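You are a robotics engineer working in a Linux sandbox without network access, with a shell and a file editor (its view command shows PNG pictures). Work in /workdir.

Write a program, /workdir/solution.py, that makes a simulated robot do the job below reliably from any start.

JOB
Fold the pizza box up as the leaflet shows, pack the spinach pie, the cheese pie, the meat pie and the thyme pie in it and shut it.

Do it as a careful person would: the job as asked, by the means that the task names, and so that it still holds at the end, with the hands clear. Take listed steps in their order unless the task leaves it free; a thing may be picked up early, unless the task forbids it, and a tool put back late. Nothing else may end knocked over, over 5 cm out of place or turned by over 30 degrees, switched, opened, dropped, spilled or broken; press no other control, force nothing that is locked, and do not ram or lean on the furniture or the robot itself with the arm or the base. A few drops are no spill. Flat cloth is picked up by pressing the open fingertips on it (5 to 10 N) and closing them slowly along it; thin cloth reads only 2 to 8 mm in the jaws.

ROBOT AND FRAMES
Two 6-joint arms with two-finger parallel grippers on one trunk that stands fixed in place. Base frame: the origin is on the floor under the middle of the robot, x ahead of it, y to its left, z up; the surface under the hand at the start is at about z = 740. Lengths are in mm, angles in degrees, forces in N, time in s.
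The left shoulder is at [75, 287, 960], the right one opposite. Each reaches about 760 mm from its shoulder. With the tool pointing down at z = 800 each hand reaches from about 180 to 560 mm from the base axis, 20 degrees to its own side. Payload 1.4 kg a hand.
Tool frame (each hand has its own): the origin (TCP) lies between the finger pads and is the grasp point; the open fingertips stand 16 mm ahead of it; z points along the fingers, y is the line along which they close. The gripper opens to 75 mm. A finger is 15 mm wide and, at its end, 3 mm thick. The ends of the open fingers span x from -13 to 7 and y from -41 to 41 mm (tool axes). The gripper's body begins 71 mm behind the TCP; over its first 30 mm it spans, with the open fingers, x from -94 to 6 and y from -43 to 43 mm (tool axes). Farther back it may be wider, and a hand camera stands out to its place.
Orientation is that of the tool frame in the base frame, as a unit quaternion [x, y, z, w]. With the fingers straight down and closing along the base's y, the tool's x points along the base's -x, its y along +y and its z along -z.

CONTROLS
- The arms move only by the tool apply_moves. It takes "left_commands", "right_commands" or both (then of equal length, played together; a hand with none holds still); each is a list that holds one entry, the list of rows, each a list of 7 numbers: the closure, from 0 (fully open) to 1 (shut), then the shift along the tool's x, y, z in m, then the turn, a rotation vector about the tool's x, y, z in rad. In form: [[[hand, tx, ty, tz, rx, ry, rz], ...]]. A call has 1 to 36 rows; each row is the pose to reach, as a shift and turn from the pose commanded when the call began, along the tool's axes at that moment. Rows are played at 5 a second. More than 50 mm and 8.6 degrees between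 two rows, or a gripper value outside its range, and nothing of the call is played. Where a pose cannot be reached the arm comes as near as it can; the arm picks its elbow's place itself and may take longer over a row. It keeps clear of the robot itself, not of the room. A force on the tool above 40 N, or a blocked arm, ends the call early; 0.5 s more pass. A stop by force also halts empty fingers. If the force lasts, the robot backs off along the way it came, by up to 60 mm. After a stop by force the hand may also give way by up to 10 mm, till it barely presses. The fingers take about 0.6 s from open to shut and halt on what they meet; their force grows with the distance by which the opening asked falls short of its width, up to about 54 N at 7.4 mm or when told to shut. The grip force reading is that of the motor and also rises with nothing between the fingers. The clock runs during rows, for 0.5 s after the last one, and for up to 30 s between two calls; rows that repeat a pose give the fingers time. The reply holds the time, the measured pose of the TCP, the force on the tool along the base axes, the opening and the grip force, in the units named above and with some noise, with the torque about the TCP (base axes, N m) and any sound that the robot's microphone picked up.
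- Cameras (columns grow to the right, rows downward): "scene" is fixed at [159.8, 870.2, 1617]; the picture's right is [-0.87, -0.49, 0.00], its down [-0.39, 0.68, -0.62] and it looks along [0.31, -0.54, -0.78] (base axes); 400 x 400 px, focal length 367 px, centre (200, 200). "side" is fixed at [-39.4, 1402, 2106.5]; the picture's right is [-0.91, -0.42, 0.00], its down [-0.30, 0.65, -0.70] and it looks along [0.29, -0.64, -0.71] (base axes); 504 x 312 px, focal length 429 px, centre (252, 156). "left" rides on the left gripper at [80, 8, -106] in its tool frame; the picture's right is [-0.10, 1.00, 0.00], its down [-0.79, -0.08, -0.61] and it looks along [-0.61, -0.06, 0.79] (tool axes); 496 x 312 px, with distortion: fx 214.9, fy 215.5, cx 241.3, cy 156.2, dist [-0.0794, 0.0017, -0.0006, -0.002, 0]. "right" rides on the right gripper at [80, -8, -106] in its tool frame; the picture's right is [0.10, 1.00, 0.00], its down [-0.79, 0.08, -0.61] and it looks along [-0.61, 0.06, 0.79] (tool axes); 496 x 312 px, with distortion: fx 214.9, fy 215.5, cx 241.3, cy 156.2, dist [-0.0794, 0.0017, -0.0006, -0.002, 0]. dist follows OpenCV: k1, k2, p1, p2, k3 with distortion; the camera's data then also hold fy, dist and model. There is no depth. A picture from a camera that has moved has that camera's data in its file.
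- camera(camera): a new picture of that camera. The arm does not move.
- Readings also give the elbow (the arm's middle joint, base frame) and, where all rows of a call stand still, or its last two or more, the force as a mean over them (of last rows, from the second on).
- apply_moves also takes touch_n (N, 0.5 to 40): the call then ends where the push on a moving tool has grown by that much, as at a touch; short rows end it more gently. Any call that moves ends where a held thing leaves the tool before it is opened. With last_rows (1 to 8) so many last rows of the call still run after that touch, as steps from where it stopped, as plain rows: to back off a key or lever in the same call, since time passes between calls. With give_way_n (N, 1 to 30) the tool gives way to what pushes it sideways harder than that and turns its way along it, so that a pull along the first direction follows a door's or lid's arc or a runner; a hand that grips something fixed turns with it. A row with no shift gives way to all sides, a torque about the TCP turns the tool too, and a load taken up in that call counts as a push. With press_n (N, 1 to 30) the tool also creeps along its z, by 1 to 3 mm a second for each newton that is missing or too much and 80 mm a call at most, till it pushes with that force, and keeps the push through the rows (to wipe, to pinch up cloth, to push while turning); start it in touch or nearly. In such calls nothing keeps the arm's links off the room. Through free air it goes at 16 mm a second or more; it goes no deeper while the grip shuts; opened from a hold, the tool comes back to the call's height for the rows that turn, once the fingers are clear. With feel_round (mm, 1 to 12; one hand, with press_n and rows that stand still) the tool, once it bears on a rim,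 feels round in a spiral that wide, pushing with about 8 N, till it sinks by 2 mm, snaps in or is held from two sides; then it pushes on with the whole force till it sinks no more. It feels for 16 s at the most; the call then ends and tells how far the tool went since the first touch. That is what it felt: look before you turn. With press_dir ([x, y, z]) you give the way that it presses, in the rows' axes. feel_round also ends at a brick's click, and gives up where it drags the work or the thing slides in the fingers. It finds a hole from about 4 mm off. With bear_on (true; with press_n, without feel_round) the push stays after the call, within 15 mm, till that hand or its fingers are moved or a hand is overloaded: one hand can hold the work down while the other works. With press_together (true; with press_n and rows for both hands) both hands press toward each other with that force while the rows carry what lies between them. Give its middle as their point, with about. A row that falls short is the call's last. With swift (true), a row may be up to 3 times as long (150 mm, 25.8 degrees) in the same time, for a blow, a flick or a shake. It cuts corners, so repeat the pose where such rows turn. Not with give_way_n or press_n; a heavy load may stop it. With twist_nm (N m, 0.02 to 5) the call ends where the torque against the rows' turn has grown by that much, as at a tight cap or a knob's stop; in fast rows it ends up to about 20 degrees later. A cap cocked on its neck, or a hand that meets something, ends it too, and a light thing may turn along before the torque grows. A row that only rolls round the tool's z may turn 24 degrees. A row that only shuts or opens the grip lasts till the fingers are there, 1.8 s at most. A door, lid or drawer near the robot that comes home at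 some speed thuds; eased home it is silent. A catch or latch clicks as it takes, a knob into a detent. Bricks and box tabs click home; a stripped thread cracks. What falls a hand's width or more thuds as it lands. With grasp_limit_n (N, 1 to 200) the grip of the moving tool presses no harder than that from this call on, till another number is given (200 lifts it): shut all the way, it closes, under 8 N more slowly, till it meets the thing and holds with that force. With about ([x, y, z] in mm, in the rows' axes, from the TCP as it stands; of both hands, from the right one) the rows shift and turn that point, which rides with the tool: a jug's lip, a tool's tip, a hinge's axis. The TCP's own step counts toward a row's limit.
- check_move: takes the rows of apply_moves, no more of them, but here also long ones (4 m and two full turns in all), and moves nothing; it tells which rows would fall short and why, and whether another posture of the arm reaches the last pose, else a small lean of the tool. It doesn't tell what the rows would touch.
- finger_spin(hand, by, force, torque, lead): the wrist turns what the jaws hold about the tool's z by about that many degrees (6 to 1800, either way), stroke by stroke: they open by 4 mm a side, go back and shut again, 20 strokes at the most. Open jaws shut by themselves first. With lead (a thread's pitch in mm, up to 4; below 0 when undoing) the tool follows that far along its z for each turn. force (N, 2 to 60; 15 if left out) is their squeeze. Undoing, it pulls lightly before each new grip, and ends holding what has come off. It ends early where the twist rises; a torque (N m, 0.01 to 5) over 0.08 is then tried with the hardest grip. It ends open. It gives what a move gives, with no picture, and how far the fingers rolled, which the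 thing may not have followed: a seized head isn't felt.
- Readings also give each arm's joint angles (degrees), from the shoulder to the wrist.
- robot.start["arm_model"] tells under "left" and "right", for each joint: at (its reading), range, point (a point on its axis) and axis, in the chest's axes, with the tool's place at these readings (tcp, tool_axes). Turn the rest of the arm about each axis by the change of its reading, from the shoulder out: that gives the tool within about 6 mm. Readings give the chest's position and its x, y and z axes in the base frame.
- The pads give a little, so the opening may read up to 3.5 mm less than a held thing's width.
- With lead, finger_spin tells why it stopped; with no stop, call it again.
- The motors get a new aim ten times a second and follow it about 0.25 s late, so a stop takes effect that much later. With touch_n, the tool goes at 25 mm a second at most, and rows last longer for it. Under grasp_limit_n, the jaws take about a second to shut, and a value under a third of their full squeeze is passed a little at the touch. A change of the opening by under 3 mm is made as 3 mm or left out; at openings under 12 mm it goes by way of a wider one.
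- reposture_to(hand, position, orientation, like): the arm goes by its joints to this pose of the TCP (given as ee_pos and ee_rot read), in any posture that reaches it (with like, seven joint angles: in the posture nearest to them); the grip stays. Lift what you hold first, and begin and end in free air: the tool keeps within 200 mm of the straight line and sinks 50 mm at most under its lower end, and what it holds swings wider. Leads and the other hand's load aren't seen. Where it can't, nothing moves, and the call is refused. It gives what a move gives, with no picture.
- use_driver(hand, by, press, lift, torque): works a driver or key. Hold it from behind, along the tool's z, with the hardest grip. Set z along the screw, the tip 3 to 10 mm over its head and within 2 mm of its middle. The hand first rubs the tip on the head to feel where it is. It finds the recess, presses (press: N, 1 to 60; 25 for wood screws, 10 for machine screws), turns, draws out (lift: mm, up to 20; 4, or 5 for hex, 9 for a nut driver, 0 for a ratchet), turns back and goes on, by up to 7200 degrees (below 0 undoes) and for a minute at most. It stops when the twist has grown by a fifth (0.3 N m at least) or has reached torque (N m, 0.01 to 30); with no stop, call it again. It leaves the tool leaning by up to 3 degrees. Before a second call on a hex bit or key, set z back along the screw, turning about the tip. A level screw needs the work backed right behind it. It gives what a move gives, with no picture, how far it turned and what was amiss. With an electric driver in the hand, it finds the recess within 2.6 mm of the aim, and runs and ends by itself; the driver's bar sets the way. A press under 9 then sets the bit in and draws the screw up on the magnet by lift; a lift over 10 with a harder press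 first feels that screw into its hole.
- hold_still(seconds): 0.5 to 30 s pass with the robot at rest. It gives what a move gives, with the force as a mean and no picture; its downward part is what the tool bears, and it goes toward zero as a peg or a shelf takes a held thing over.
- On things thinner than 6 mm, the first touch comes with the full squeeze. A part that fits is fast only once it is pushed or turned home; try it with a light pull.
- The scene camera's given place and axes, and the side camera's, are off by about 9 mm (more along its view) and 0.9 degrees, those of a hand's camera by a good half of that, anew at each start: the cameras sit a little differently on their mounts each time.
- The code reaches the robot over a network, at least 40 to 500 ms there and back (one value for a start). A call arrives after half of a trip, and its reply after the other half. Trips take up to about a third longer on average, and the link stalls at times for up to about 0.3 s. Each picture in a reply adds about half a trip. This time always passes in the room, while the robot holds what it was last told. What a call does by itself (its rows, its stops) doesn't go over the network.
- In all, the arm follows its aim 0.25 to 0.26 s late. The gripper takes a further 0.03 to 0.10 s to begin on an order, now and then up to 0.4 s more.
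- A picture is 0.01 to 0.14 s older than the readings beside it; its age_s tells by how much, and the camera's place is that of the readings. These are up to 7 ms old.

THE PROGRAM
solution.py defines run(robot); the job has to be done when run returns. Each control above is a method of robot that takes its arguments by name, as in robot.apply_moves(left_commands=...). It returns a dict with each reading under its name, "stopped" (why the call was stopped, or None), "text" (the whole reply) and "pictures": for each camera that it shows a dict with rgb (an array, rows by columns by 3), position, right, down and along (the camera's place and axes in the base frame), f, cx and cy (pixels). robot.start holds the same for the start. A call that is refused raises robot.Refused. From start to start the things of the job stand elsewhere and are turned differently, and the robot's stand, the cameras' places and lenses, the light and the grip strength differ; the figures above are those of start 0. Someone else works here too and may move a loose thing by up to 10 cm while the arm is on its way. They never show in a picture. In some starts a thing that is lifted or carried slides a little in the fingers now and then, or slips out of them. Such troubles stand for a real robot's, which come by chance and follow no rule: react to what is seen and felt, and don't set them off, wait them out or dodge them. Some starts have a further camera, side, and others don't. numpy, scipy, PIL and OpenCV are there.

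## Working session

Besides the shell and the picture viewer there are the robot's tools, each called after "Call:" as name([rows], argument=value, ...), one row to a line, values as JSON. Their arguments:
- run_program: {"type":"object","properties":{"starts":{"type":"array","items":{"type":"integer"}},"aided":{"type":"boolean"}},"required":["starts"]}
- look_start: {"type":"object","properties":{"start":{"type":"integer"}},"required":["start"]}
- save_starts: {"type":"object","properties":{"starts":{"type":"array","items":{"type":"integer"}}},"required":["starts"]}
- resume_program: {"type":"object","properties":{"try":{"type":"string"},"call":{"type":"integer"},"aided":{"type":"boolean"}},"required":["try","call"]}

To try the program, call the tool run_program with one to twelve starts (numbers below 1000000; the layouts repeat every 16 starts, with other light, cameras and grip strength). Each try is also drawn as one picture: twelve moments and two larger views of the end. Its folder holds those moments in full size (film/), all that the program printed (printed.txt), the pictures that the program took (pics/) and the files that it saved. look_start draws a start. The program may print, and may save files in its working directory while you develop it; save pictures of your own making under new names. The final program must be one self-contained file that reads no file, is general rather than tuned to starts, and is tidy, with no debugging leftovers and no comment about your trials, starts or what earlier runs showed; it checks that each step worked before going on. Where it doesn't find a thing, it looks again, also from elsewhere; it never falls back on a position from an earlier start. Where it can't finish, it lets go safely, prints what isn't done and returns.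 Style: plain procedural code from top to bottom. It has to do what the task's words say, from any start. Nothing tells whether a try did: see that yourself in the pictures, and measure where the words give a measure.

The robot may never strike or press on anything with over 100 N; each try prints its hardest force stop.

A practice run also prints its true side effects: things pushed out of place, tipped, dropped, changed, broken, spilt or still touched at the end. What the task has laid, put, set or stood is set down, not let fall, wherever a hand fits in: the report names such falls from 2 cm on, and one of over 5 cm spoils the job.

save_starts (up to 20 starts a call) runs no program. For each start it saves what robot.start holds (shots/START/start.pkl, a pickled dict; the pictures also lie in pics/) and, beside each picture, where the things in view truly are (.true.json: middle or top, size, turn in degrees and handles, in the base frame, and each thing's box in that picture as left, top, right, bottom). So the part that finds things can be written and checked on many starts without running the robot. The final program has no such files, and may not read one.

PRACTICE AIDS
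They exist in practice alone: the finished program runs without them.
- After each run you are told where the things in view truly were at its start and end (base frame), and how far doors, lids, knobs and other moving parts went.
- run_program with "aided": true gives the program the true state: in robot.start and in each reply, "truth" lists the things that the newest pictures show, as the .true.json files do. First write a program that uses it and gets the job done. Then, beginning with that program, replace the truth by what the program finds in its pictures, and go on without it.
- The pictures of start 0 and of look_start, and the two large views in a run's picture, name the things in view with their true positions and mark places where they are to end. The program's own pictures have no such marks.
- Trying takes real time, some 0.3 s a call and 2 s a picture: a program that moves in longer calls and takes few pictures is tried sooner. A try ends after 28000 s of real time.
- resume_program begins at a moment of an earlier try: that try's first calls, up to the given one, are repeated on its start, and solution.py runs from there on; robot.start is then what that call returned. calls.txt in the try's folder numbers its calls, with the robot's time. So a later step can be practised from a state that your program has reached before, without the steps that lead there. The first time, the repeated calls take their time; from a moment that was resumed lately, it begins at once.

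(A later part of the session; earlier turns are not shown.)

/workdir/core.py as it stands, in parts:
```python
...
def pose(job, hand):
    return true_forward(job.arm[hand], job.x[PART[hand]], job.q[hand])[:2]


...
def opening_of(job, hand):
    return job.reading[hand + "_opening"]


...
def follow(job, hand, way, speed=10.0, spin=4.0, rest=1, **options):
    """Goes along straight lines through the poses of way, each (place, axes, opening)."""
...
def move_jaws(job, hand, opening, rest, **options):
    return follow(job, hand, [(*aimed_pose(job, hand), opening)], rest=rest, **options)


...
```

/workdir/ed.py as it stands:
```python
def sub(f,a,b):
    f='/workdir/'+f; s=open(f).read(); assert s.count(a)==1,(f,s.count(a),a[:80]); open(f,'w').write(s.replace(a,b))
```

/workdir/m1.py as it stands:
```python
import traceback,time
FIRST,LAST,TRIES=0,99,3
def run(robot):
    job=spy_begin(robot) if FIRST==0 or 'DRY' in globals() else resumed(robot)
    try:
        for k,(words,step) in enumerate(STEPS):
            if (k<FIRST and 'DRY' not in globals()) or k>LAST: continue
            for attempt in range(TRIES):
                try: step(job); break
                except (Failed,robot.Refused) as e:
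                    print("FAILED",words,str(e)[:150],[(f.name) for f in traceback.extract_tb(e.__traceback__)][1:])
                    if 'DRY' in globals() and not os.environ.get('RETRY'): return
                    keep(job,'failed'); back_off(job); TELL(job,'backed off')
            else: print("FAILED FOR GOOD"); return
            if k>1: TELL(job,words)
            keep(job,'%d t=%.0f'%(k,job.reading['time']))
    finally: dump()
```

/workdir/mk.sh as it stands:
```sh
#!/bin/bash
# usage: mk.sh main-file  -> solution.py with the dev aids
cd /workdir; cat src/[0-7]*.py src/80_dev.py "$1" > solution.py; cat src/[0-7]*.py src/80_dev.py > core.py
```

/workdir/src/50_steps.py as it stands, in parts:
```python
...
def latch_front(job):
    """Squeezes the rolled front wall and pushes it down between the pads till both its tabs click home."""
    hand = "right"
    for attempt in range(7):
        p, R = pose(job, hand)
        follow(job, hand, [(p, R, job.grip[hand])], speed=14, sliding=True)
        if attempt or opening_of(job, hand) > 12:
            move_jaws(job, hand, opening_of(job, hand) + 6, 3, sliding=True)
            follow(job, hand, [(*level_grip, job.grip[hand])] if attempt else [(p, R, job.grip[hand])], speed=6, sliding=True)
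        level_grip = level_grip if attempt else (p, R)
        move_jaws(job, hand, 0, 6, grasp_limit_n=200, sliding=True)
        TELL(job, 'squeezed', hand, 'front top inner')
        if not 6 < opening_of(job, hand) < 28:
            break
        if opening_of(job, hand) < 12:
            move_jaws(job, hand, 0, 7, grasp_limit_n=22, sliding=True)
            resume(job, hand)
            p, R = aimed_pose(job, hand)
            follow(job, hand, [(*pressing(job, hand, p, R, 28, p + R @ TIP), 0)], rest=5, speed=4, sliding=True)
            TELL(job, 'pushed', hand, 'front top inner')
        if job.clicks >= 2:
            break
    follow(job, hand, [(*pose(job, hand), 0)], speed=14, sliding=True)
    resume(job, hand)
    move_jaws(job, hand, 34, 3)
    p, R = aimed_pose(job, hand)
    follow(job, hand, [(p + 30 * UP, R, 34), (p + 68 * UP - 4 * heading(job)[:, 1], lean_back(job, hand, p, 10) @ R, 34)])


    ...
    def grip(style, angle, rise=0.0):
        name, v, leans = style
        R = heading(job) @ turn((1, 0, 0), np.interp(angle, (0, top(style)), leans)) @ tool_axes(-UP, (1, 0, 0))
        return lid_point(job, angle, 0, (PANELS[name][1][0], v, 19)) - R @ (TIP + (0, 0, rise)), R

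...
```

```bash
cd /workdir && python3 - <<'E'
from ed import sub
sub('src/50_steps.py','''    for attempt in range(7):
        p, R = pose(job, hand)
        follow(job, hand, [(p, R, job.grip[hand])], speed=14, sliding=True)
        if attempt or opening_of(job, hand) > 12:
            move_jaws(job, hand, opening_of(job, hand) + 6, 3, sliding=True)
            follow(job, hand, [(*level_grip, job.grip[hand])] if attempt else [(p, R, job.grip[hand])], speed=6, sliding=True)
        level_grip = level_grip if attempt else (p, R)
''','''    astride = pose(job, hand)
    for attempt in range(7):
        follow(job, hand, [(*pose(job, hand), job.grip[hand])], speed=14, sliding=True)
        if attempt or opening_of(job, hand) > 12:
            move_jaws(job, hand, opening_of(job, hand) + 6, 3, sliding=True)
            follow(job, hand, [(*astride, job.grip[hand])], speed=6, sliding=True)
''')
E
./mk.sh m1.py; python3 dry.py 3
```

```text
3 ok 968s/10c; 
```

Call:
run_program(starts=[3,6,13,0,9,14], aided=true)

```text
start 3: the program ran to its end; ended at 1675 s after 1674 calls; force stops 0; side effects: none; picture: runs/053_start3/film.png
truly, at the start (base frame, mm): pizza box middle [456.0, 164.0, 741.0], turned -1.0 degrees; spinach pie middle [664.0, -340.0, 754.0], turned 28.0 degrees; pizza box inside top [456.0, 166.0, 743.0], turned -1.0 degrees; cheese pie middle [701.0, -231.0, 753.0], turned -160.0 degrees; meat pie middle [738.0, -313.0, 753.0], turned 19.0 degrees; thyme pie middle [630.0, -262.0, 753.0], turned 32.0 degrees; pizza box left front ear middle [332.0, 38.0, 741.0], turned to -0.0 degrees (shut 90.0, open 0.0); pizza box left side middle [333.0, 166.0, 741.0], turned to -0.0 degrees (shut 90.0, open 0.0); pizza box front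 wall middle [455.0, 36.0, 741.0], turned to -0.0 degrees (shut 90.0, open 0.0); pizza box wall top middle [454.0, 6.0, 741.0], turned to -0.0 degrees (shut 90.0, open 0.0); pizza box inner wall middle [454.0, -23.0, 741.0], turned to 0.0 degrees (shut 90.0, open 0.0); pizza box left back ear middle [335.0, 294.0, 741.0], turned to 0.0 degrees (shut 90.0, open 0.0); pizza box back wall middle [458.0, 293.0, 741.0], turned to -0.0 degrees (shut 90.0, open 0.0); pizza box right front ear middle [578.0, 35.0, 741.0], turned to -0.0 degrees (shut 90.0, open 0.0); pizza box right side middle [579.0, 163.0, 741.0], turned to 0.0 degrees (shut 90.0, open 0.0); red tin middle [560.0, -830.0, 760.0], turned -96.0 degrees
truly, at the end (base frame, mm): pizza box middle [390.0, 111.0, 741.0], turned -2.0 degrees; spinach pie middle [422.0, 146.0, 753.0], turned 43.0 degrees; pizza box inside top [390.0, 113.0, 743.0], turned -2.0 degrees; cheese pie middle [350.0, 148.0, 752.0], turned -115.0 degrees; meat pie middle [422.0, 74.0, 752.0], turned 58.0 degrees; thyme pie middle [349.0, 75.0, 752.0], turned 93.0 degrees; pizza box left back ear middle [326.0, 212.0, 768.0], turned to 89.5 degrees (shut 90.0, open 0.0); pizza box back wall middle [393.0, 213.0, 768.0], turned to 88.8 degrees (shut 90.0, open 0.0); pizza box right back ear middle [460.0, 207.0, 768.0], turned to 89.5 degrees (shut 90.0, open 0.0); pizza box lid middle [390.0, 117.0, 792.0], turned to 92.9 degrees (shut 90.0, open 0.0); pizza box left lid wing middle [298.0, 117.0, 770.0], turned to 90.1 degrees (shut 90.0, open 0.0); pizza box left side middle [293.0, 114.0, 768.0], turned to 89.6 degrees (shut 90.0, open 0.0); pizza box right lid wing middle [483.0, 111.0, 770.0], turned to 88.1 degrees (shut 90.0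, open 0.0); pizza box right side middle [487.0, 108.0, 768.0], turned to 89.6 degrees (shut 90.0, open 0.0); small baking tin middle [678.0, -297.0, 746.0], turned 25.0 degrees; pizza box wall top middle [387.0, 13.0, 795.0], turned to 78.7 degrees (shut 90.0, open 0.0)
truly, parts that move: pizza box left front ear turns from 90 (shut) to 0 (open) degrees: -0 at the start, -1.9 to 144.8 on the way, 89.6 at the end; pizza box left side turns from 90 (shut) to 0 (open) degrees: -0 at the start, -0 to 122.3 on the way, 89.6 at the end; pizza box front wall turns from 90 (shut) to 0 (open) degrees: -0 at the start, -0.4 to 90.5 on the way, 89.6 at the end; pizza box wall top turns from 90 (shut) to 0 (open) degrees: -0 at the start, -0.3 to 80.1 on the way, 78.7 at the end; pizza box inner wall turns from 90 (shut) to 0 (open) degrees: 0 at the start, 0 to 109 on the way, 100.3 at the end; pizza box left back ear turns from 90 (shut) to 0 (open) degrees: 0 at the start, 0 to 145.3 on the way, 89.5 at the end; pizza box back wall turns from 90 (shut) to 0 (open) degrees: -0 at the start, -0.9 to 88.8 on the way, 88.8 at the end; pizza box right front ear turns from 90 (shut) to 0 (open) degrees: -0 at the start, -27.8 to 145.2 on the way, 89.6 at the end
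=83 nbe=83 flap=87 fs=88 ns=88 top=78 | [391, 110, 742] -1 tilt 0
== kept 1302 5 t=1297
#1326 back 90 ('near wing', 245, (-12, 14)) tip [-90.7 103.6 138.9] lag [ 0  5 -7] F [ 0  3 -6] op 2.4 T: back=82 lid=-4 nw=90
#1340 raise the back wall est [390.2 105.8  -0.8] fs=90 ns=90 ffe=86 nfe=85 fbe=84 nbe=85 front=91 top=81 inner=98 back=28 lid=-3 fw=89 nw=89 flap=88 sh 1.00
      T: flap=87 nw=90 lid=-1 fw=86 back=26 nbe=84 fbe=84 ns=88 fs=88 top=78 | [392, 111, 741] -1 tilt 0
== kept 1342 6 t=1348
spinach take 34 28 [-2. -5. -4.] 0.78 put 44 28 [30. 34.]
   touch -3.2
   held 50.7 2.6 -> 50.7
   packed [36.  30.1] [([424.0, 147.0, 753.0], 0)]
cheese take 0 28 [-1.  2.  0.] 0.87 put 44 28 [-42.  34.]
   touch -3.7
   held 45.6 2.7 -> 45.6
   packed [-42.  33.] [([351.0, 148.0, 752.0], 0)]
meat take 20 34 [ 0. -4.  0.] 0.91 put 59 28 [ 30. -38.]
   touch -1.0
   held 45.6 2.5 -> 45.6
   see meat [419.7  67.4] 0.62 0.70 0.49 0.03 [414.7  64.4  56. ]
   packed [ 25.  -41.1] [([422.0, 74.0, 752.0], 0)]
thyme take 345 10 [1. 4. 0.] 0.82 put 44 10 [-42. -38.]
   touch -3.5
   held 43.3 4.2 -> 43.3
   packed [-46. -37.] [([350.0, 75.0, 752.0], 0)]
#1556 pack the pies est [390.2 105.8  -0.8] fs=90 ns=90 ffe=86 nfe=85 fbe=84 nbe=85 front=91 top=81 inner=98 back=28 lid=-3 fw=89 nw=89 flap=88 sh 1.00
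      T: flap=87 nw=90 lid=-1 fw=86 back=26 nbe=84 fbe=84 ns=88 fs=88 | [390, 111, 741] -2 tilt 0
== kept 1558 7 t=1570
guard (0, 1, 62, 10)
#1585 lid 73.5 (28, 20) tip [  0.8 -50.4 102. ] lag [ 4 -3  5] F [0 1 1] op 0.0 T: lid=73 fw=87 nw=90 flap=87 fs=89
== kept 1585 rests
#1597 poked tip [  0.3 -86.9  75.7] lag [-3 -4 -5] F [ 0 -2  0] op 0.0 T: lid=74 flap=106
#1605 lid in tip [  0.2 -51.9  84.3] lag [4 0 5] F [1 1 2] op 0.0 T: lid=83 flap=105
#1611 lid 90 tip [ -0.8 -54.5  56.2] lag [ 4 -2  7] F [1 0 3] op 0.0 T: lid=92 fw=88 nw=90 flap=88
#1623 shut the lid est [387.6 105.2  -1.5] fs=91 ns=90 ffe=86 nfe=85 fbe=84 nbe=85 front=91 top=81 inner=98 back=88 lid=90 fw=89 nw=89 flap=88 sh 1.00
      T: lid=92 top=78 nw=90 inner=100 flap=87 fw=88 ns=89 front=89 fs=89 back=88 | [390, 111, 741] -2 tilt 0
== kept 1625 8 t=1633
   slide (180, -1, 34, 0) [ 676. -300.   25.] [ 604. -296.   27.] 0.53
   touch -1.4
#1672 put the tray back est [387.6 105.2  -1.5] fs=91 ns=90 ffe=86 nfe=85 fbe=84 nbe=85 front=91 top=81 inner=98 back=88 lid=90 fw=89 nw=89 flap=88 sh 1.00
      T: nbe=89 back=88 fbe=89 lid=92 nw=90 ns=89 fw=88 fs=89 top=78 | [390, 111, 741] -2 tilt 0
== kept 1674 9 t=1675

start 6: the program ran to its end; ended at 1580 s after 1449 calls; force stops 0; side effects: none; picture: runs/053_start6/film.png
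truly, at the start (base frame, mm): pizza box middle [338.0, 367.0, 741.0], turned 17.0 degrees; spinach pie middle [380.0, -98.0, 754.0], turned 47.0 degrees; pizza box inside top [338.0, 368.0, 743.0], turned 17.0 degrees; cheese pie middle [380.0, 18.0, 753.0], turned -141.0 degrees; meat pie middle [441.0, -48.0, 753.0], turned 38.0 degrees; thyme pie middle [323.0, -35.0, 753.0], turned 51.0 degrees; pizza box left front ear middle [258.0, 209.0, 741.0], turned to -0.0 degrees (shut 90.0, open 0.0); pizza box front wall middle [376.0, 244.0, 741.0], turned to -0.0 degrees (shut 90.0, open 0.0); pizza box wall top middle [385.0, 215.0, 741.0], turned to -0.0 degrees (shut 90.0, open 0.0); pizza box left side middle [221.0, 331.0, 741.0], turned to 0.0 degrees (shut 90.0, open 0.0); pizza box inner wall middle [393.0, 187.0, 741.0], turned to -0.0 degrees (shut 90.0, open 0.0); small baking tin middle [382.0, -42.0, 746.0], turned 43.0 degrees; pizza box right front ear middle [493.0, 281.0, 741.0], turned to -0.0 degrees (shut 90.0, open 0.0); pizza box right side middle [456.0, 403.0, 741.0], turned to 0.0 degrees (shut 90.0, open 0.0); pizza box left back ear middle [184.0, 453.0, 741.0], turned to 0.0 degrees (shut 90.0, open 0.0); pizza box back wall middle [301.0, 489.0, 741.0], turned to -0.0 degrees (shut 90.0, open 0.0)
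truly, at the end (base frame, mm): pizza box middle [371.0, 227.0, 741.0], turned 9.0 degrees; spinach pie middle [394.0, 264.0, 753.0], turned 55.0 degrees; pizza box inside top [371.0, 229.0, 743.0], turned 9.0 degrees; thyme pie middle [338.0, 184.0, 752.0], turned 89.0 degrees; pizza box lid middle [370.0, 234.0, 799.0], turned to 90.1 degrees (shut 90.0, open 0.0); pizza box left lid wing middle [280.0, 216.0, 778.0], turned to 89.8 degrees (shut 90.0, open 0.0); pizza box wall top middle [387.0, 130.0, 795.0], turned to 80.3 degrees (shut 90.0, open 0.0); pizza box lid flap middle [385.0, 138.0, 781.0], turned to 89.2 degrees (shut 90.0, open 0.0); pizza box left side middle [276.0, 212.0, 768.0], turned to 89.6 degrees (shut 90.0, open 0.0); pizza box right lid wing middle [463.0, 244.0, 778.0], turned to 88.1 degrees (shut 90.0, open 0.0); pizza box back wall middle [355.0, 329.0, 768.0], turned to 87.4 degrees (shut 90.0, open 0.0); pizza box inner wall middle [386.0, 134.0, 770.0], turned to 98.8 degrees (shut 90.0, open 0.0); pizza box right side middle [467.0, 242.0, 768.0], turned to 89.6 degrees (shut 90.0, open 0.0); pizza box left back ear middle [290.0, 314.0, 768.0], turned to 89.4 degrees (shut 90.0, open 0.0); pizza box front wall middle [387.0, 127.0, 768.0], turned to 89.6 degrees (shut 90.0, open 0.0); pizza box left front ear middle [320.0, 119.0, 768.0], turned to 89.6 degrees (shut 90.0, open 0.0)
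truly, parts that move: pizza box left front ear turns from 90 (shut) to 0 (open) degrees: -0 at the start, -0.9 to 144.8 on the way, 89.6 at the end; pizza box front wall turns from 90 (shut) to 0 (open) degrees: -0 at the start, -1.3 to 90.5 on the way, 89.6 at the end; pizza box wall top turns from 90 (shut) to 0 (open) degrees: -0 at the start, -0.3 to 98.4 on the way, 80.3 at the end; pizza box left side turns from 90 (shut) to 0 (open) degrees: 0 at the start, 0 to 124.1 on the way, 89.6 at the end; pizza box inner wall turns from 90 (shut) to 0 (open) degrees: -0 at the start, -0.1 to 110.6 on the way, 98.8 at the end; pizza box right front ear turns from 90 (shut) to 0 (open) degrees: -0 at the start, -31.6 to 145.4 on the way, 89.6 at the end; pizza box right side turns from 90 (shut) to 0 (open) degrees: 0 at the start, 0 to 149.1 on the way, 89.6 at the end; pizza box left back ear turns from 90 (shut) to 0 (open) degrees: 0 at the start, 0 to 144.5 on the way, 89.4 at the end
nbe=83 flap=88 fs=89 ns=90 | [384, 122, 742] 10 tilt 0
== kept 1092 5 t=1161
#1116 back 90 ('near wing', 270, (-12, 7)) tip [-95.2 126.1 163.7] lag [-2  5 -6] F [ 0  2 -6] op 2.4 T: back=73 lid=-1 nw=90 flap=89
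#1130 raise the back wall est [384.2 120.4   8.3] fs=91 ns=90 ffe=86 nfe=86 fbe=83 nbe=86 front=92 top=81 inner=98 back=22 lid=-2 fw=88 nw=89 flap=89 sh 0.99
      T: nw=89 lid=-2 flap=88 fw=86 nbe=84 back=21 fbe=84 ns=89 fs=89 | [386, 125, 741] 9 tilt 0
== kept 1132 6 t=1217
spinach take 50 22 [ 0.  5. -8.] 0.79 put 53 22 [30. 34.]
   touch -1.8
   held 48.5 4.1 -> 48.5
   packed [31.4 29.7] [([409.0, 162.0, 753.0], 0)]
cheese take 0 16 [1. 1. 0.] 0.85 put 53 16 [-42.  34.]
   touch -2.5
   held 46.6 2.3 -> 46.6
   packed [-43.3  32.2] [([339.0, 153.0, 752.0], 0)]
meat take 44 16 [ 2. -1. -8.] 0.91 put 53 16 [ 30. -38.]
   touch -2.3
   held 43.9 3.5 -> 43.9
   see meat [419.4  87.2] 0.70 0.71 0.46 0.13 [421.4  81.2  36. ]
   packed [ 31.1 -44.2] [([424.0, 93.0, 752.0], 0)]
thyme take 15 10 [-3. -1.  0.] 0.82 put 53 10 [-42. -38.]
   touch -2.5
   held 45.1 3.3 -> 45.1
   packed [-44.3 -39.7] [([352.0, 83.0, 752.0], 0)]
#1328 pack the pies est [384.3 120.5   8.3] fs=91 ns=90 ffe=86 nfe=86 fbe=83 nbe=86 front=92 top=81 inner=98 back=22 lid=-2 fw=88 nw=89 flap=89 sh 0.99
      T: flap=88 lid=-2 fw=86 nw=89 back=21 fbe=84 nbe=84 fs=89 | [386, 125, 741] 9 tilt 0
== kept 1330 7 t=1445
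guard (0, 1, 62, 10)
#1357 lid 73.5 (28, 20) tip [  1.1 -50.8 102.6] lag [ 6 -1  6] F [ 1 -1  1] op 0.0 T: lid=73 fw=88 nw=90 flap=88 fs=89
== kept 1357 rests
#1365 poked tip [ -0.4 -87.6  73.3] lag [ 0 -4  0] F [0 0 1] op 0.0 T: lid=74 flap=106
#1373 lid in tip [  0.4 -53.1  85.2] lag [6 1 6] F [0 0 0] op 0.0 T: lid=82 flap=105
#1379 lid 90 tip [  0.6 -54.1  57.5] lag [ 5 -2  8] F [0 0 2] op 0.0 T: lid=92 fw=88 nw=90 flap=89
#1391 shut the lid est [385.  118.    7.9] fs=91 ns=90 ffe=86 nfe=86 fbe=83 nbe=86 front=92 top=81 inner=98 back=85 lid=94 fw=88 nw=89 flap=89 sh 1.00
      T: lid=91 nw=89 ns=89 top=80 back=87 nbe=89 flap=88 fw=88 inner=98 fbe=89 | [386, 123, 741] 8 tilt 0
== kept 1393 8 t=1514
   slide (90, 1, 0, 0) [382. -44.  41.] [ 382. -264.   41.] 0.53
   touch -2.7
#1447 put the tray back est [372.4 221.1   8.3] fs=91 ns=90 ffe=86 nfe=86 fbe=83 nbe=86 front=92 top=81 inner=98 back=85 lid=93 fw=88 nw=89 flap=89 sh 1.00
      T: lid=90 nw=89 top=80 flap=89 ns=89 fw=88 back=87 inner=98 fs=89 nbe=89 front=89 nfe=89 | [371, 227, 741] 9 tilt 0
== kept 1449 9 t=1579

start 13: the program ran to its end; ended at 1557 s after 1226 calls; force stops 0; side effects: none; picture: runs/053_start13/film.png
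truly, at the start (base frame, mm): pizza box middle [506.0, 153.0, 741.0], turned 3.0 degrees; spinach pie middle [376.0, -278.0, 754.0], turned -66.0 degrees; pizza box inside top [506.0, 155.0, 743.0], turned 3.0 degrees; cheese pie middle [482.0, -323.0, 753.0], turned 106.0 degrees; meat pie middle [398.0, -353.0, 753.0], turned -75.0 degrees; thyme pie middle [456.0, -249.0, 753.0], turned -62.0 degrees; pizza box left front ear middle [391.0, 19.0, 741.0], turned to -0.0 degrees (shut 90.0, open 0.0); pizza box left side middle [383.0, 146.0, 741.0], turned to 0.0 degrees (shut 90.0, open 0.0); pizza box left back ear middle [376.0, 273.0, 741.0], turned to 0.0 degrees (shut 90.0, open 0.0); pizza box front wall middle [513.0, 25.0, 741.0], turned to -0.0 degrees (shut 90.0, open 0.0); pizza box wall top middle [515.0, -5.0, 741.0], turned to -0.0 degrees (shut 90.0, open 0.0); pizza box inner wall middle [517.0, -34.0, 741.0], turned to 0.0 degrees (shut 90.0, open 0.0); pizza box back wall middle [498.0, 281.0, 741.0], turned to -0.0 degrees (shut 90.0, open 0.0); small baking tin middle [427.0, -301.0, 746.0], turned -70.0 degrees; pizza box left lid wing middle [378.0, 401.0, 741.0], turned to 0.0 degrees (shut 90.0, open 0.0); pizza box right front ear middle [636.0, 33.0, 741.0], turned to -0.0 degrees (shut 90.0, open 0.0)
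truly, at the end (base frame, mm): pizza box middle [391.0, 121.0, 741.0], turned 6.0 degrees; spinach pie middle [414.0, 158.0, 753.0], turned 56.0 degrees; pizza box inside top [391.0, 123.0, 743.0], turned 6.0 degrees; cheese pie middle [345.0, 153.0, 752.0], turned -158.0 degrees; meat pie middle [424.0, 87.0, 752.0], turned -40.0 degrees; thyme pie middle [353.0, 82.0, 752.0], turned 18.0 degrees; small baking tin middle [427.0, -301.0, 746.0], turned -70.0 degrees; pizza box back wall middle [381.0, 223.0, 768.0], turned to 87.4 degrees (shut 90.0, open 0.0); pizza box left back ear middle [314.0, 212.0, 768.0], turned to 89.4 degrees (shut 90.0, open 0.0); pizza box right back ear middle [448.0, 226.0, 768.0], turned to 89.4 degrees (shut 90.0, open 0.0); pizza box lid middle [391.0, 128.0, 798.0], turned to 90.2 degrees (shut 90.0, open 0.0); pizza box left lid wing middle [299.0, 115.0, 778.0], turned to 89.7 degrees (shut 90.0, open 0.0); pizza box right lid wing middle [483.0, 133.0, 778.0], turned to 89.1 degrees (shut 90.0, open 0.0); pizza box left side middle [295.0, 111.0, 768.0], turned to 89.5 degrees (shut 90.0, open 0.0); pizza box right side middle [487.0, 131.0, 768.0], turned to 89.6 degrees (shut 90.0, open 0.0); pizza box lid flap middle [400.0, 31.0, 780.0], turned to 89.1 degrees (shut 90.0, open 0.0)
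truly, parts that move: pizza box left front ear turns from 90 (shut) to 0 (open) degrees: -0 at the start, -1.8 to 145.3 on the way, 89.6 at the end; pizza box left side turns from 90 (shut) to 0 (open) degrees: 0 at the start, 0 to 119.5 on the way, 89.5 at the end; pizza box left back ear turns from 90 (shut) to 0 (open) degrees: 0 at the start, 0 to 144.6 on the way, 89.4 at the end; pizza box front wall turns from 90 (shut) to 0 (open) degrees: -0 at the start, -1.6 to 90.5 on the way, 89.5 at the end; pizza box wall top turns from 90 (shut) to 0 (open) degrees: -0 at the start, -0.3 to 98.6 on the way, 80.4 at the end; pizza box inner wall turns from 90 (shut) to 0 (open) degrees: 0 at the start, 0 to 110.2 on the way, 98.7 at the end; pizza box back wall turns from 90 (shut) to 0 (open) degrees: -0 at the start, -1 to 89.3 on the way, 87.4 at the end; pizza box left lid wing turns from 90 (shut) to 0 (open) degrees: 0 at the start, 0 to 154.3 on the way, 89.7 at the end
ns=89 | [391, 118, 741] 6 tilt 0
== kept 909 5 t=1133
#933 back 90 ('near wing', 270, (-12, 14)) tip [-94.7 107.2 161.2] lag [ -1   6 -10] F [ 0  3 -6] op 2.4 T: back=83 lid=-3 nw=90 flap=89
#947 raise the back wall est [377.1 120.7   6. ] fs=91 ns=91 ffe=87 nfe=86 fbe=83 nbe=85 front=91 top=81 inner=98 back=29 lid=-2 fw=91 nw=90 flap=90 sh 0.99
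      T: flap=89 nw=89 lid=-1 fw=89 back=28 nbe=85 fbe=85 ns=89 fs=88 | [392, 119, 741] 6 tilt 0
== kept 949 6 t=1195
spinach take -66 28 [-8. -5. -4.] 0.71 put 51 28 [30. 34.]
   touch 0.2
   held 49.8 4.0 -> 49.8
   see spinach [403.4 157.7] 0.51 0.02 0.29 0.10 [407.4 153.7  20. ]
   packed [33.6 29.6] [([414.0, 157.0, 753.0], 0)]
cheese take 330 16 [0. 0. 0.] 0.77 put 66 16 [-42.  34.]
   touch -1.1
   held 42.3 5.7 -> 42.3
   packed [-42.2  32. ] [([346.0, 151.0, 752.0], 0)]
meat take 16 16 [ 3. -2.  0.] 0.84 put 51 16 [ 30. -38.]
   touch -1.2
   held 44.4 3.8 -> 44.4
   see meat [410.9  86.1] 0.71 0.68 0.48 0.12 [409.9  80.1  36. ]
   packed [ 28.4 -43.9] [([425.0, 86.0, 752.0], 0)]
thyme take 330 10 [0. 1. 0.] 0.76 put 51 10 [-42. -38.]
   touch -2.2
   held 43.2 5.1 -> 43.2
   packed [-44.1 -38.8] [([354.0, 81.0, 752.0], 0)]
#1147 pack the pies est [377.1 120.7   6. ] fs=91 ns=91 ffe=87 nfe=86 fbe=83 nbe=85 front=91 top=81 inner=98 back=29 lid=-2 fw=91 nw=90 flap=90 sh 0.99
      T: flap=89 lid=-1 nw=89 fw=89 back=28 nbe=85 fbe=85 ns=89 fs=88 | [392, 119, 741] 6 tilt 0
== kept 1149 7 t=1461
guard (0, 1, 62, 10)
#1174 lid 73.5 (28, 20) tip [  0.  -49.3 102. ] lag [ 0  1 -1] F [1 0 0] op 0.0 T: lid=74 fw=89 nw=90 flap=89 ns=89 fs=89
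== kept 1174 rests
#1186 poked tip [  1.  -86.8  75.2] lag [ 3 -3  5] F [ 0 -1  1] op 0.0 T: back=89 lid=75 flap=108
#1194 lid in tip [ -0.9 -52.   87.3] lag [-1  2  2] F [0 1 1] op 0.0 T: back=87 lid=83 flap=108
#1200 lid 90 tip [ -2.  -55.   53.3] lag [ 3 -3  3] F [ 0 -1  1] op 0.0 T: back=89 lid=93 fw=89 nw=90 flap=89
#1212 shut the lid est [377.2 120.8   6.1] fs=91 ns=92 ffe=87 nfe=86 fbe=83 nbe=85 front=91 top=81 inner=98 back=86 lid=92 fw=91 nw=90 flap=91 sh 1.00
      T: lid=90 top=80 flap=89 nw=89 fw=89 ns=89 inner=98 front=89 fs=89 back=87 nbe=89 | [391, 121, 741] 6 tilt 0
== kept 1214 8 t=1542
#1224 put the tray back est [377.2 120.8   6.1] fs=91 ns=92 ffe=87 nfe=86 fbe=83 nbe=85 front=91 top=81 inner=98 back=86 lid=92 fw=91 nw=90 flap=91 sh 1.00
      T: back=87 nbe=89 fbe=89 lid=90 nw=89 fw=89 ns=89 fs=89 flap=89 top=80 | [391, 121, 741] 6 tilt 0
== kept 1226 9 t=1556

start 0: the program ran to its end; ended at 1792 s after 1275 calls; force stops 0; side effects: pie thyme broken; picture: runs/053_start0/film.png
truly, at the start (base frame, mm): pizza box middle [440.0, 317.0, 741.0], turned 1.0 degrees; spinach pie middle [497.0, -156.0, 754.0], turned -17.0 degrees; pizza box inside top [440.0, 318.0, 743.0], turned 1.0 degrees; cheese pie middle [600.0, -104.0, 753.0], turned 155.0 degrees; meat pie middle [568.0, -188.0, 753.0], turned -26.0 degrees; thyme pie middle [527.0, -76.0, 753.0], turned -13.0 degrees; pizza box left front ear middle [319.0, 187.0, 741.0], turned to -0.0 degrees (shut 90.0, open 0.0); red tin middle [510.0, -680.0, 760.0], turned -96.0 degrees; pizza box inner wall middle [443.0, 129.0, 741.0], turned to 0.0 degrees (shut 90.0, open 0.0); pizza box wall top middle [443.0, 159.0, 741.0], turned to -0.0 degrees (shut 90.0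, open 0.0); pizza box front wall middle [442.0, 188.0, 741.0], turned to -0.0 degrees (shut 90.0, open 0.0); pizza box left side middle [317.0, 315.0, 741.0], turned to 0.0 degrees (shut 90.0, open 0.0); green tin middle [400.0, -850.0, 760.0], turned -87.0 degrees; pizza box right front ear middle [565.0, 191.0, 741.0], turned to -0.0 degrees (shut 90.0, open 0.0); pizza box left back ear middle [315.0, 442.0, 741.0], turned to 0.0 degrees (shut 90.0, open 0.0)
truly, at the end (base frame, mm): pizza box middle [389.0, 124.0, 741.0], turned 6.0 degrees; spinach pie middle [413.0, 163.0, 753.0], turned 51.0 degrees; pizza box inside top [389.0, 125.0, 743.0], turned 6.0 degrees; cheese pie middle [341.0, 158.0, 752.0], turned -156.0 degrees; meat pie middle [423.0, 94.0, 752.0], turned 50.0 degrees; thyme pie middle [350.0, 87.0, 752.0], turned 24.0 degrees; pizza box back wall middle [379.0, 226.0, 768.0], turned to 87.5 degrees (shut 90.0, open 0.0); pizza box left back ear middle [312.0, 215.0, 768.0], turned to 89.5 degrees (shut 90.0, open 0.0); pizza box right back ear middle [446.0, 228.0, 768.0], turned to 89.5 degrees (shut 90.0, open 0.0); pizza box lid middle [388.0, 131.0, 798.0], turned to 90.4 degrees (shut 90.0, open 0.0); pizza box left lid wing middle [297.0, 118.0, 777.0], turned to 89.7 degrees (shut 90.0, open 0.0); pizza box right lid wing middle [479.0, 135.0, 777.0], turned to 94.3 degrees (shut 90.0, open 0.0); pizza box left side middle [293.0, 114.0, 768.0], turned to 89.6 degrees (shut 90.0, open 0.0); pizza box right side middle [485.0, 133.0, 768.0], turned to 89.6 degrees (shut 90.0, open 0.0); small baking tin middle [542.0, -145.0, 746.0], turned -21.0 degrees; red tin middle [510.0, -680.0, 760.0], turned -96.0 degrees
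truly, parts that move: pizza box left front ear turns from 90 (shut) to 0 (open) degrees: -0 at the start, -1.7 to 145.4 on the way, 89.6 at the end; pizza box inner wall turns from 90 (shut) to 0 (open) degrees: 0 at the start, 0 to 112 on the way, 99.4 at the end; pizza box wall top turns from 90 (shut) to 0 (open) degrees: -0 at the start, -0.2 to 98.4 on the way, 79.7 at the end; pizza box front wall turns from 90 (shut) to 0 (open) degrees: -0 at the start, -1.6 to 90.5 on the way, 89.6 at the end; pizza box left side turns from 90 (shut) to 0 (open) degrees: 0 at the start, 0 to 120.3 on the way, 89.6 at the end; pizza box right front ear turns from 90 (shut) to 0 (open) degrees: -0 at the start, -33.5 to 145.5 on the way, 89.6 at the end; pizza box left back ear turns from 90 (shut) to 0 (open) degrees: 0 at the start, 0 to 145 on the way, 89.5 at the end; pizza box back wall turns from 90 (shut) to 0 (open) degrees: -0 at the start, -1.4 to 87.5 on the way, 87.5 at the end
 fbe=84 nbe=84 flap=89 fs=88 ns=89 top=79 | [389, 124, 741] 6 tilt 0
== kept 939 5 t=1298
#963 back 90 ('near wing', 270, (-12, 14)) tip [-92.7 111.5 164.5] lag [-2 11 -7] F [ 0  3 -5] op 2.5 T: back=80 lid=-2 nw=90 flap=89
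#977 raise the back wall est [380.4 121.1   5.4] fs=90 ns=91 ffe=85 nfe=85 fbe=85 nbe=87 front=91 top=81 inner=98 back=28 lid=-3 fw=96 nw=87 flap=92 sh 0.99
      T: flap=89 lid=-1 nw=89 fw=94 back=26 nbe=85 fbe=85 ns=89 fs=88 | [389, 124, 741] 6 tilt 0
== kept 979 6 t=1366
spinach take -10 28 [-4. -3. -8.] 0.78 put 50 28 [30. 34.]
   touch -1.5
   held 50.2 3.1 -> 50.2
   packed [34.3 26.6] [([413.0, 164.0, 753.0], 0)]
cheese take 15 16 [3. 1. 0.] 0.84 put 65 16 [-42.  34.]
   touch -3.7
   held 44.2 4.1 -> 44.2
   packed [-43.3  31. ] [([341.0, 158.0, 752.0], 0)]
meat take 334 16 [-1.  1.  4.] 0.88 put 50 16 [ 30. -38.]
   touch -2.3
   held 46.6 6.7 -> 41.9
   see meat [413.8  86.2] 0.65 0.65 0.52 0.22 [412.8  85.2  56. ]
   packed [ 28.9 -38.9] [([423.0, 96.0, 752.0], 0)]
thyme take 15 10 [-2.  2.  0.] 0.84 put 50 10 [-42. -38.]
   touch -2.9
   held 39.8 6.8 -> 37.9
   packed [-42.2 -40. ] [([350.0, 88.0, 752.0], 0)]
#1165 pack the pies est [380.3 121.1   5.4] fs=90 ns=91 ffe=85 nfe=85 fbe=85 nbe=87 front=91 top=81 inner=98 back=28 lid=-3 fw=96 nw=87 flap=92 sh 0.99
      T: flap=89 lid=-1 nw=89 fw=94 back=26 nbe=85 fbe=85 ns=88 fs=88 | [389, 124, 741] 6 tilt 0
== kept 1167 7 t=1646
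guard (0, 1, 62, 10)
#1196 lid 73.5 (28, 20) tip [ -0.8 -50.  102.1] lag [-3  2 -1] F [-1  1  1] op 0.0 T: lid=73 fw=94 nw=90 flap=89 ns=89
== kept 1196 rests
#1206 poked tip [ -0.1 -86.5  75.3] lag [ 0 -3  0] F [ 0 -2  0] op 0.0 T: lid=74 flap=108
#1214 lid in tip [ -0.4 -51.5  87.1] lag [-3  5  1] F [1 0 1] op 0.0 T: lid=82 flap=108
#1220 lid 90 tip [ -2.2 -53.7  54.2] lag [ 3 -2  5] F [ 0 -1  2] op 0.0 T: lid=93 fw=94 nw=90 flap=89
#1232 shut the lid est [380.7 117.2   5.2] fs=90 ns=91 ffe=85 nfe=85 fbe=85 nbe=86 front=90 top=81 inner=98 back=87 lid=91 fw=96 nw=87 flap=93 sh 1.00
      T: lid=90 top=79 nw=89 flap=89 fw=94 ns=89 inner=99 back=87 front=89 fs=89 | [389, 124, 741] 6 tilt 0
== kept 1234 8 t=1737
   slide (90, -1, 0, 0) [ 536. -144.  159.] [ 540. -240.  161.] 0.70
   touch 1.1
#1273 put the tray back est [380.7 117.2   5.2] fs=90 ns=91 ffe=85 nfe=85 fbe=85 nbe=86 front=90 top=81 inner=98 back=87 lid=91 fw=96 nw=87 flap=93 sh 1.00
      T: back=87 nbe=89 fbe=89 lid=90 nw=89 fw=94 ns=89 fs=89 | [389, 124, 741] 6 tilt 0
== kept 1275 9 t=1791

start 9: the program ran to its end; ended at 1160 s after 1024 calls; force stops 0; side effects: none; picture: runs/053_start9/film.png
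truly, at the start (base frame, mm): pizza box middle [359.0, 180.0, 741.0], turned 1.0 degrees; spinach pie middle [542.0, -238.0, 754.0], turned 141.0 degrees; pizza box inside top [359.0, 182.0, 743.0], turned 1.0 degrees; cheese pie middle [427.0, -247.0, 753.0], turned -47.0 degrees; meat pie middle [489.0, -181.0, 753.0], turned 132.0 degrees; thyme pie middle [484.0, -300.0, 753.0], turned 145.0 degrees; pizza box left front ear middle [237.0, 51.0, 741.0], turned to -0.0 degrees (shut 90.0, open 0.0); pizza box front wall middle [360.0, 52.0, 741.0], turned to -0.0 degrees (shut 90.0, open 0.0); pizza box wall top middle [361.0, 22.0, 741.0], turned to -0.0 degrees (shut 90.0, open 0.0); pizza box inner wall middle [361.0, -7.0, 741.0], turned to 0.0 degrees (shut 90.0, open 0.0); pizza box left side middle [236.0, 179.0, 741.0], turned to 0.0 degrees (shut 90.0, open 0.0); pizza box right front ear middle [483.0, 54.0, 741.0], turned to -0.0 degrees (shut 90.0, open 0.0); red tin middle [410.0, -830.0, 760.0], turned -96.0 degrees; pizza box left back ear middle [235.0, 307.0, 741.0], turned to 0.0 degrees (shut 90.0, open 0.0); pizza box right side middle [482.0, 181.0, 741.0], turned to 0.0 degrees (shut 90.0, open 0.0); pizza box back wall middle [358.0, 308.0, 741.0], turned to -0.0 degrees (shut 90.0, open 0.0)
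truly, at the end (base frame, mm): pizza box middle [387.0, 129.0, 741.0], turned 7.0 degrees; spinach pie middle [417.0, 161.0, 753.0], turned 172.0 degrees; pizza box inside top [387.0, 131.0, 743.0], turned 7.0 degrees; meat pie middle [424.0, 99.0, 752.0], turned 143.0 degrees; pizza box back wall middle [375.0, 231.0, 768.0], turned to 87.6 degrees (shut 90.0, open 0.0); pizza box left back ear middle [309.0, 219.0, 768.0], turned to 89.5 degrees (shut 90.0, open 0.0); pizza box right back ear middle [442.0, 235.0, 768.0], turned to 89.5 degrees (shut 90.0, open 0.0); small baking tin middle [486.0, -240.0, 746.0], turned 137.0 degrees; pizza box lid middle [387.0, 137.0, 796.0], turned to 91.7 degrees (shut 90.0, open 0.0); pizza box left lid wing middle [296.0, 122.0, 775.0], turned to 89.7 degrees (shut 90.0, open 0.0); pizza box left side middle [291.0, 118.0, 768.0], turned to 89.6 degrees (shut 90.0, open 0.0); pizza box right lid wing middle [479.0, 144.0, 775.0], turned to 89.2 degrees (shut 90.0, open 0.0); pizza box right side middle [483.0, 141.0, 768.0], turned to 89.6 degrees (shut 90.0, open 0.0); pizza box wall top middle [399.0, 32.0, 795.0], turned to 80.3 degrees (shut 90.0, open 0.0); pizza box lid flap middle [398.0, 40.0, 775.0], turned to 88.0 degrees (shut 90.0, open 0.0); pizza box inner wall middle [399.0, 35.0, 770.0], turned to 98.8 degrees (shut 90.0, open 0.0)
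truly, parts that move: pizza box left front ear turns from 90 (shut) to 0 (open) degrees: -0 at the start, -2.8 to 145.4 on the way, 89.6 at the end; pizza box front wall turns from 90 (shut) to 0 (open) degrees: -0 at the start, -1.5 to 90.6 on the way, 89.6 at the end; pizza box wall top turns from 90 (shut) to 0 (open) degrees: -0 at the start, -0.3 to 98.2 on the way, 80.3 at the end; pizza box inner wall turns from 90 (shut) to 0 (open) degrees: 0 at the start, 0 to 108.5 on the way, 98.8 at the end; pizza box left side turns from 90 (shut) to 0 (open) degrees: 0 at the start, 0 to 136.5 on the way, 89.6 at the end; pizza box right front ear turns from 90 (shut) to 0 (open) degrees: -0 at the start, -17.3 to 145.3 on the way, 89.6 at the end; pizza box left back ear turns from 90 (shut) to 0 (open) degrees: 0 at the start, -2.9 to 144.8 on the way, 89.5 at the end; pizza box right side turns from 90 (shut) to 0 (open) degrees: 0 at the start, 0 to 144.8 on the way, 89.6 at the end
fbe=84 nbe=85 front=90 top=81 inner=98 fw=90 nw=91 flap=89 sh 0.98
      T: fw=89 nw=89 fbe=84 nbe=84 flap=88 fs=88 ns=91 | [386, 129, 741] 8 tilt 0
== kept 685 5 t=776
#709 back 90 ('near wing', 270, (-12, 14)) tip [-93.5 107.2 162.5] lag [ 0  7 -9] F [ 0  3 -7] op 2.5 T: back=82 lid=-2 nw=90 flap=88
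#723 raise the back wall est [396.5 123.5   7.2] fs=90 ns=92 ffe=86 nfe=85 fbe=84 nbe=85 front=90 top=81 inner=98 back=27 lid=-2 fw=90 nw=91 flap=89 sh 0.99
      T: nw=89 flap=87 lid=-1 fw=89 nbe=84 back=27 fbe=84 ns=89 fs=88 | [387, 131, 741] 7 tilt 0
== kept 725 6 t=831
spinach take 10 28 [-1.  2. 12.] 0.77 put 52 28 [30. 34.]
   touch -1.6
   held 50.0 2.5 -> 50.0
   packed [34.6 30.4] [([417.0, 162.0, 753.0], 0)]
cheese take 0 22 [-1.  1.  0.] 0.85 put 52 22 [-42.  34.]
   touch -1.2
   held 42.4 5.7 -> 42.4
   packed [-40.5  37.8] [([345.0, 166.0, 752.0], 0)]
meat take 44 22 [-2.  2. -4.] 0.91 put 52 22 [ 30. -38.]
   touch -2.0
   held 45.1 3.4 -> 45.1
   see meat [431.   89.6] 0.67 0.67 0.53 0.22 [431.   86.6  48. ]
   packed [ 29.6 -41. ] [([424.0, 100.0, 752.0], 0)]
thyme take 0 10 [1. 0. 0.] 0.81 put 52 10 [-42. -38.]
   touch -2.0
   held 44.1 3.8 -> 44.1
   packed [-41.7 -36. ] [([354.0, 93.0, 752.0], 0)]
#943 pack the pies est [396.5 123.6   7.2] fs=90 ns=92 ffe=86 nfe=85 fbe=84 nbe=85 front=90 top=81 inner=98 back=27 lid=-2 fw=90 nw=91 flap=89 sh 0.99
      T: flap=87 lid=-1 nw=89 fw=89 back=27 nbe=84 fbe=84 ns=89 fs=88 | [387, 131, 741] 7 tilt 0
== kept 945 7 t=1077
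guard (0, 1, 62, 10)
#974 lid 73.5 (28, 20) tip [  1.1 -51.2 102.4] lag [ 3 -3  4] F [0 0 1] op 0.0 T: lid=73 fw=89 nw=90 flap=88 fs=89
== kept 974 rests
#984 poked tip [ -0.5 -87.2  75. ] lag [-3 -3 -6] F [-2 -2  1] op 0.0 T: lid=74 flap=105
#992 lid in tip [  0.4 -52.1  86.5] lag [2 0 5] F [0 1 1] op 0.0 T: lid=82 flap=104
#998 lid 90 tip [ -0.7 -53.6  55. ] lag [ 4 -2  6] F [0 1 2] op 0.0 T: lid=93 fw=89 nw=90 flap=88
#1010 shut the lid est [394.9 121.1   6.7] fs=90 ns=92 ffe=86 nfe=85 fbe=84 nbe=86 front=90 top=81 inner=98 back=87 lid=92 fw=90 nw=91 flap=89 sh 1.00
      T: lid=91 nw=89 ns=89 top=80 back=87 nbe=89 flap=88 fw=89 inner=98 fbe=89 | [387, 129, 741] 7 tilt 0
== kept 1012 8 t=1148
#1022 put the tray back est [394.9 121.1   6.7] fs=90 ns=92 ffe=86 nfe=85 fbe=84 nbe=86 front=90 top=81 inner=98 back=87 lid=92 fw=90 nw=91 flap=89 sh 1.00
      T: back=87 nbe=89 fbe=89 lid=91 nw=89 ns=89 fw=89 fs=89 top=80 flap=88 inner=98 | [387, 129, 741] 7 tilt 0
== kept 1024 9 t=1160

start 14: the program ran to its end; ended at 1976 s after 1402 calls; force stops 1, the hardest at 40 N; side effects: none; picture: runs/053_start14/film.png
truly, at the start (base frame, mm): pizza box middle [477.0, 48.0, 741.0], turned 11.0 degrees; spinach pie middle [433.0, -307.0, 754.0], turned -36.0 degrees; pizza box inside top [477.0, 49.0, 743.0], turned 11.0 degrees; cheese pie middle [547.0, -293.0, 753.0], turned 136.0 degrees; meat pie middle [489.0, -361.0, 753.0], turned -45.0 degrees; thyme pie middle [488.0, -242.0, 753.0], turned -32.0 degrees; pizza box left side middle [356.0, 25.0, 741.0], turned to 0.0 degrees (shut 90.0, open 0.0); pizza box left back ear middle [333.0, 151.0, 741.0], turned to 0.0 degrees (shut 90.0, open 0.0); pizza box left front ear middle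 [380.0, -100.0, 741.0], turned to -0.0 degrees (shut 90.0, open 0.0); pizza box back wall middle [453.0, 174.0, 741.0], turned to -0.0 degrees (shut 90.0, open 0.0); small baking tin middle [489.0, -302.0, 746.0], turned -40.0 degrees; pizza box left lid wing middle [319.0, 277.0, 741.0], turned to 0.0 degrees (shut 90.0, open 0.0); pizza box front wall middle [501.0, -78.0, 741.0], turned to -0.0 degrees (shut 90.0, open 0.0); pizza box wall top middle [506.0, -108.0, 741.0], turned to -0.0 degrees (shut 90.0, open 0.0); pizza box inner wall middle [512.0, -137.0, 741.0], turned to 0.0 degrees (shut 90.0, open 0.0); pizza box lid middle [431.0, 295.0, 741.0], turned to 0.0 degrees (shut 90.0, open 0.0)
truly, at the end (base frame, mm): pizza box middle [384.0, 118.0, 741.0], turned 6.0 degrees; spinach pie middle [406.0, 156.0, 753.0], turned 57.0 degrees; pizza box inside top [384.0, 120.0, 743.0], turned 6.0 degrees; small baking tin middle [488.0, -302.0, 746.0], turned -40.0 degrees; pizza box back wall middle [373.0, 220.0, 768.0], turned to 87.4 degrees (shut 90.0, open 0.0); pizza box left back ear middle [306.0, 209.0, 768.0], turned to 89.4 degrees (shut 90.0, open 0.0); pizza box right back ear middle [440.0, 223.0, 768.0], turned to 89.4 degrees (shut 90.0, open 0.0); pizza box lid middle [383.0, 125.0, 799.0], turned to 89.9 degrees (shut 90.0, open 0.0); pizza box left lid wing middle [292.0, 111.0, 778.0], turned to 89.5 degrees (shut 90.0, open 0.0); pizza box right lid wing middle [476.0, 131.0, 778.0], turned to 88.1 degrees (shut 90.0, open 0.0); pizza box left side middle [288.0, 108.0, 768.0], turned to 89.5 degrees (shut 90.0, open 0.0); pizza box right side middle [480.0, 129.0, 768.0], turned to 89.5 degrees (shut 90.0, open 0.0); pizza box lid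 flap middle [394.0, 28.0, 781.0], turned to 89.3 degrees (shut 90.0, open 0.0); pizza box wall top middle [395.0, 20.0, 795.0], turned to 79.8 degrees (shut 90.0, open 0.0); pizza box inner wall middle [394.0, 24.0, 770.0], turned to 99.3 degrees (shut 90.0, open 0.0); pizza box left front ear middle [328.0, 13.0, 768.0], turned to 89.6 degrees (shut 90.0, open 0.0)
truly, parts that move: pizza box left side turns from 90 (shut) to 0 (open) degrees: 0 at the start, 0 to 109.7 on the way, 89.5 at the end; pizza box left back ear turns from 90 (shut) to 0 (open) degrees: 0 at the start, 0 to 144.9 on the way, 89.4 at the end; pizza box left front ear turns from 90 (shut) to 0 (open) degrees: -0 at the start, -2.2 to 144.7 on the way, 89.6 at the end; pizza box back wall turns from 90 (shut) to 0 (open) degrees: -0 at the start, -2.2 to 87.4 on the way, 87.4 at the end; pizza box left lid wing turns from 90 (shut) to 0 (open) degrees: 0 at the start, 0 to 154.8 on the way, 89.5 at the end; pizza box front wall turns from 90 (shut) to 0 (open) degrees: -0 at the start, -1.8 to 90.5 on the way, 89.6 at the end; pizza box wall top turns from 90 (shut) to 0 (open) degrees: -0 at the start, -0.3 to 98.5 on the way, 79.8 at the end; pizza box inner wall turns from 90 (shut) to 0 (open) degrees: 0 at the start, 0 to 110.7 on the way, 99.3 at the end
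s=90 ns=91 ffe=86 nfe=86 fbe=84 nbe=86 front=91 top=81 inner=98 back=1 lid=-1 fw=85 nw=87 flap=90 sh 0.99
      T: fw=84 nw=85 fbe=84 nbe=84 flap=89 fs=88 ns=88 | [384, 119, 741] 6 tilt 0
== kept 1065 5 t=1487
#1089 back 90 ('near wing', 270, (-12, 14)) tip [-93.1 109.5 164.3] lag [ 0  9 -7] F [ 0  3 -5] op 2.4 T: back=80 lid=-2 nw=89 flap=89
#1103 raise the back wall est [383.9 115.8   6.4] fs=90 ns=91 ffe=86 nfe=86 fbe=84 nbe=86 front=91 top=81 inner=98 back=27 lid=-1 fw=85 nw=87 flap=91 sh 0.99
      T: flap=89 nw=89 lid=-1 fw=84 back=27 nbe=85 fbe=86 ns=88 fs=88 | [384, 119, 741] 6 tilt 0
== kept 1105 6 t=1556
spinach take -38 28 [-3. -2. -4.] 0.70 put 51 28 [30. 34.]
   touch -0.8
   held 50.4 3.7 -> 50.4
   packed [32.3 27.7] [([406.0, 157.0, 753.0], 0)]
cheese take 0 16 [-1.  2.  0.] 0.86 put 51 16 [-42.  34.]
   touch -3.7
   held 45.0 2.5 -> 45.0
   packed [-36.5  38.4] [([343.0, 157.0, 752.0], 0)]
meat take 314 16 [ 1. -1.  4.] 0.88 put 51 16 [ 30. -38.]
   touch 3.1
   held 45.3 3.3 -> 45.3
   packed [ 27.9 -38.9] [([419.0, 87.0, 752.0], 0)]
thyme take 0 10 [-1.  3.  0.] 0.87 put 51 10 [-42. -38.]
   touch -4.1
   held 45.3 2.8 -> 45.3
   packed [-42.1 -39. ] [([348.0, 81.0, 752.0], 0)]
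#1325 pack the pies est [383.9 115.9   6.4] fs=90 ns=91 ffe=86 nfe=86 fbe=84 nbe=86 front=91 top=81 inner=98 back=27 lid=-1 fw=85 nw=87 flap=91 sh 0.99
      T: flap=89 lid=-1 nw=89 fw=84 back=27 nbe=85 fbe=86 ns=88 fs=88 | [384, 119, 741] 6 tilt 0
== kept 1327 7 t=1870
guard (0, 1, 62, 10)
#1352 lid 73.5 (28, 20) tip [ -0.9 -49.9 102. ] lag [-2  1  0] F [0 1 0] op 0.0 T: lid=73 fw=87 nw=90 flap=89 ns=89
== kept 1352 rests
#1362 poked tip [ -0.3 -87.5  74.9] lag [ 0 -4  0] F [ 0 -1  0] op 0.0 T: lid=73 flap=106
#1370 lid in tip [ -0.8 -52.2  85. ] lag [-2  3  1] F [0 1 1] op 0.0 T: lid=82 flap=106
#1376 lid 90 tip [ -1.8 -53.9  53.8] lag [ 3 -2  4] F [0 0 1] op 0.0 T: lid=93 fw=88 nw=90 flap=89
#1388 shut the lid est [382.5 113.    6.2] fs=90 ns=91 ffe=86 nfe=86 fbe=84 nbe=86 front=91 top=81 inner=98 back=86 lid=91 fw=85 nw=87 flap=91 sh 1.00
      T: lid=89 top=79 nw=89 flap=89 fw=88 ns=89 inner=99 front=89 back=87 fs=89 | [384, 118, 741] 6 tilt 0
== kept 1390 8 t=1958
#1400 put the tray back est [382.5 113.    6.2] fs=90 ns=91 ffe=86 nfe=86 fbe=84 nbe=86 front=91 top=81 inner=98 back=86 lid=91 fw=85 nw=87 flap=91 sh 1.00
      T: back=87 nbe=89 fbe=89 lid=89 nw=89 fw=88 ns=89 fs=89 flap=89 top=79 inner=99 nfe=89 | [384, 118, 741] 6 tilt 0
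== kept 1402 9 t=1974
```

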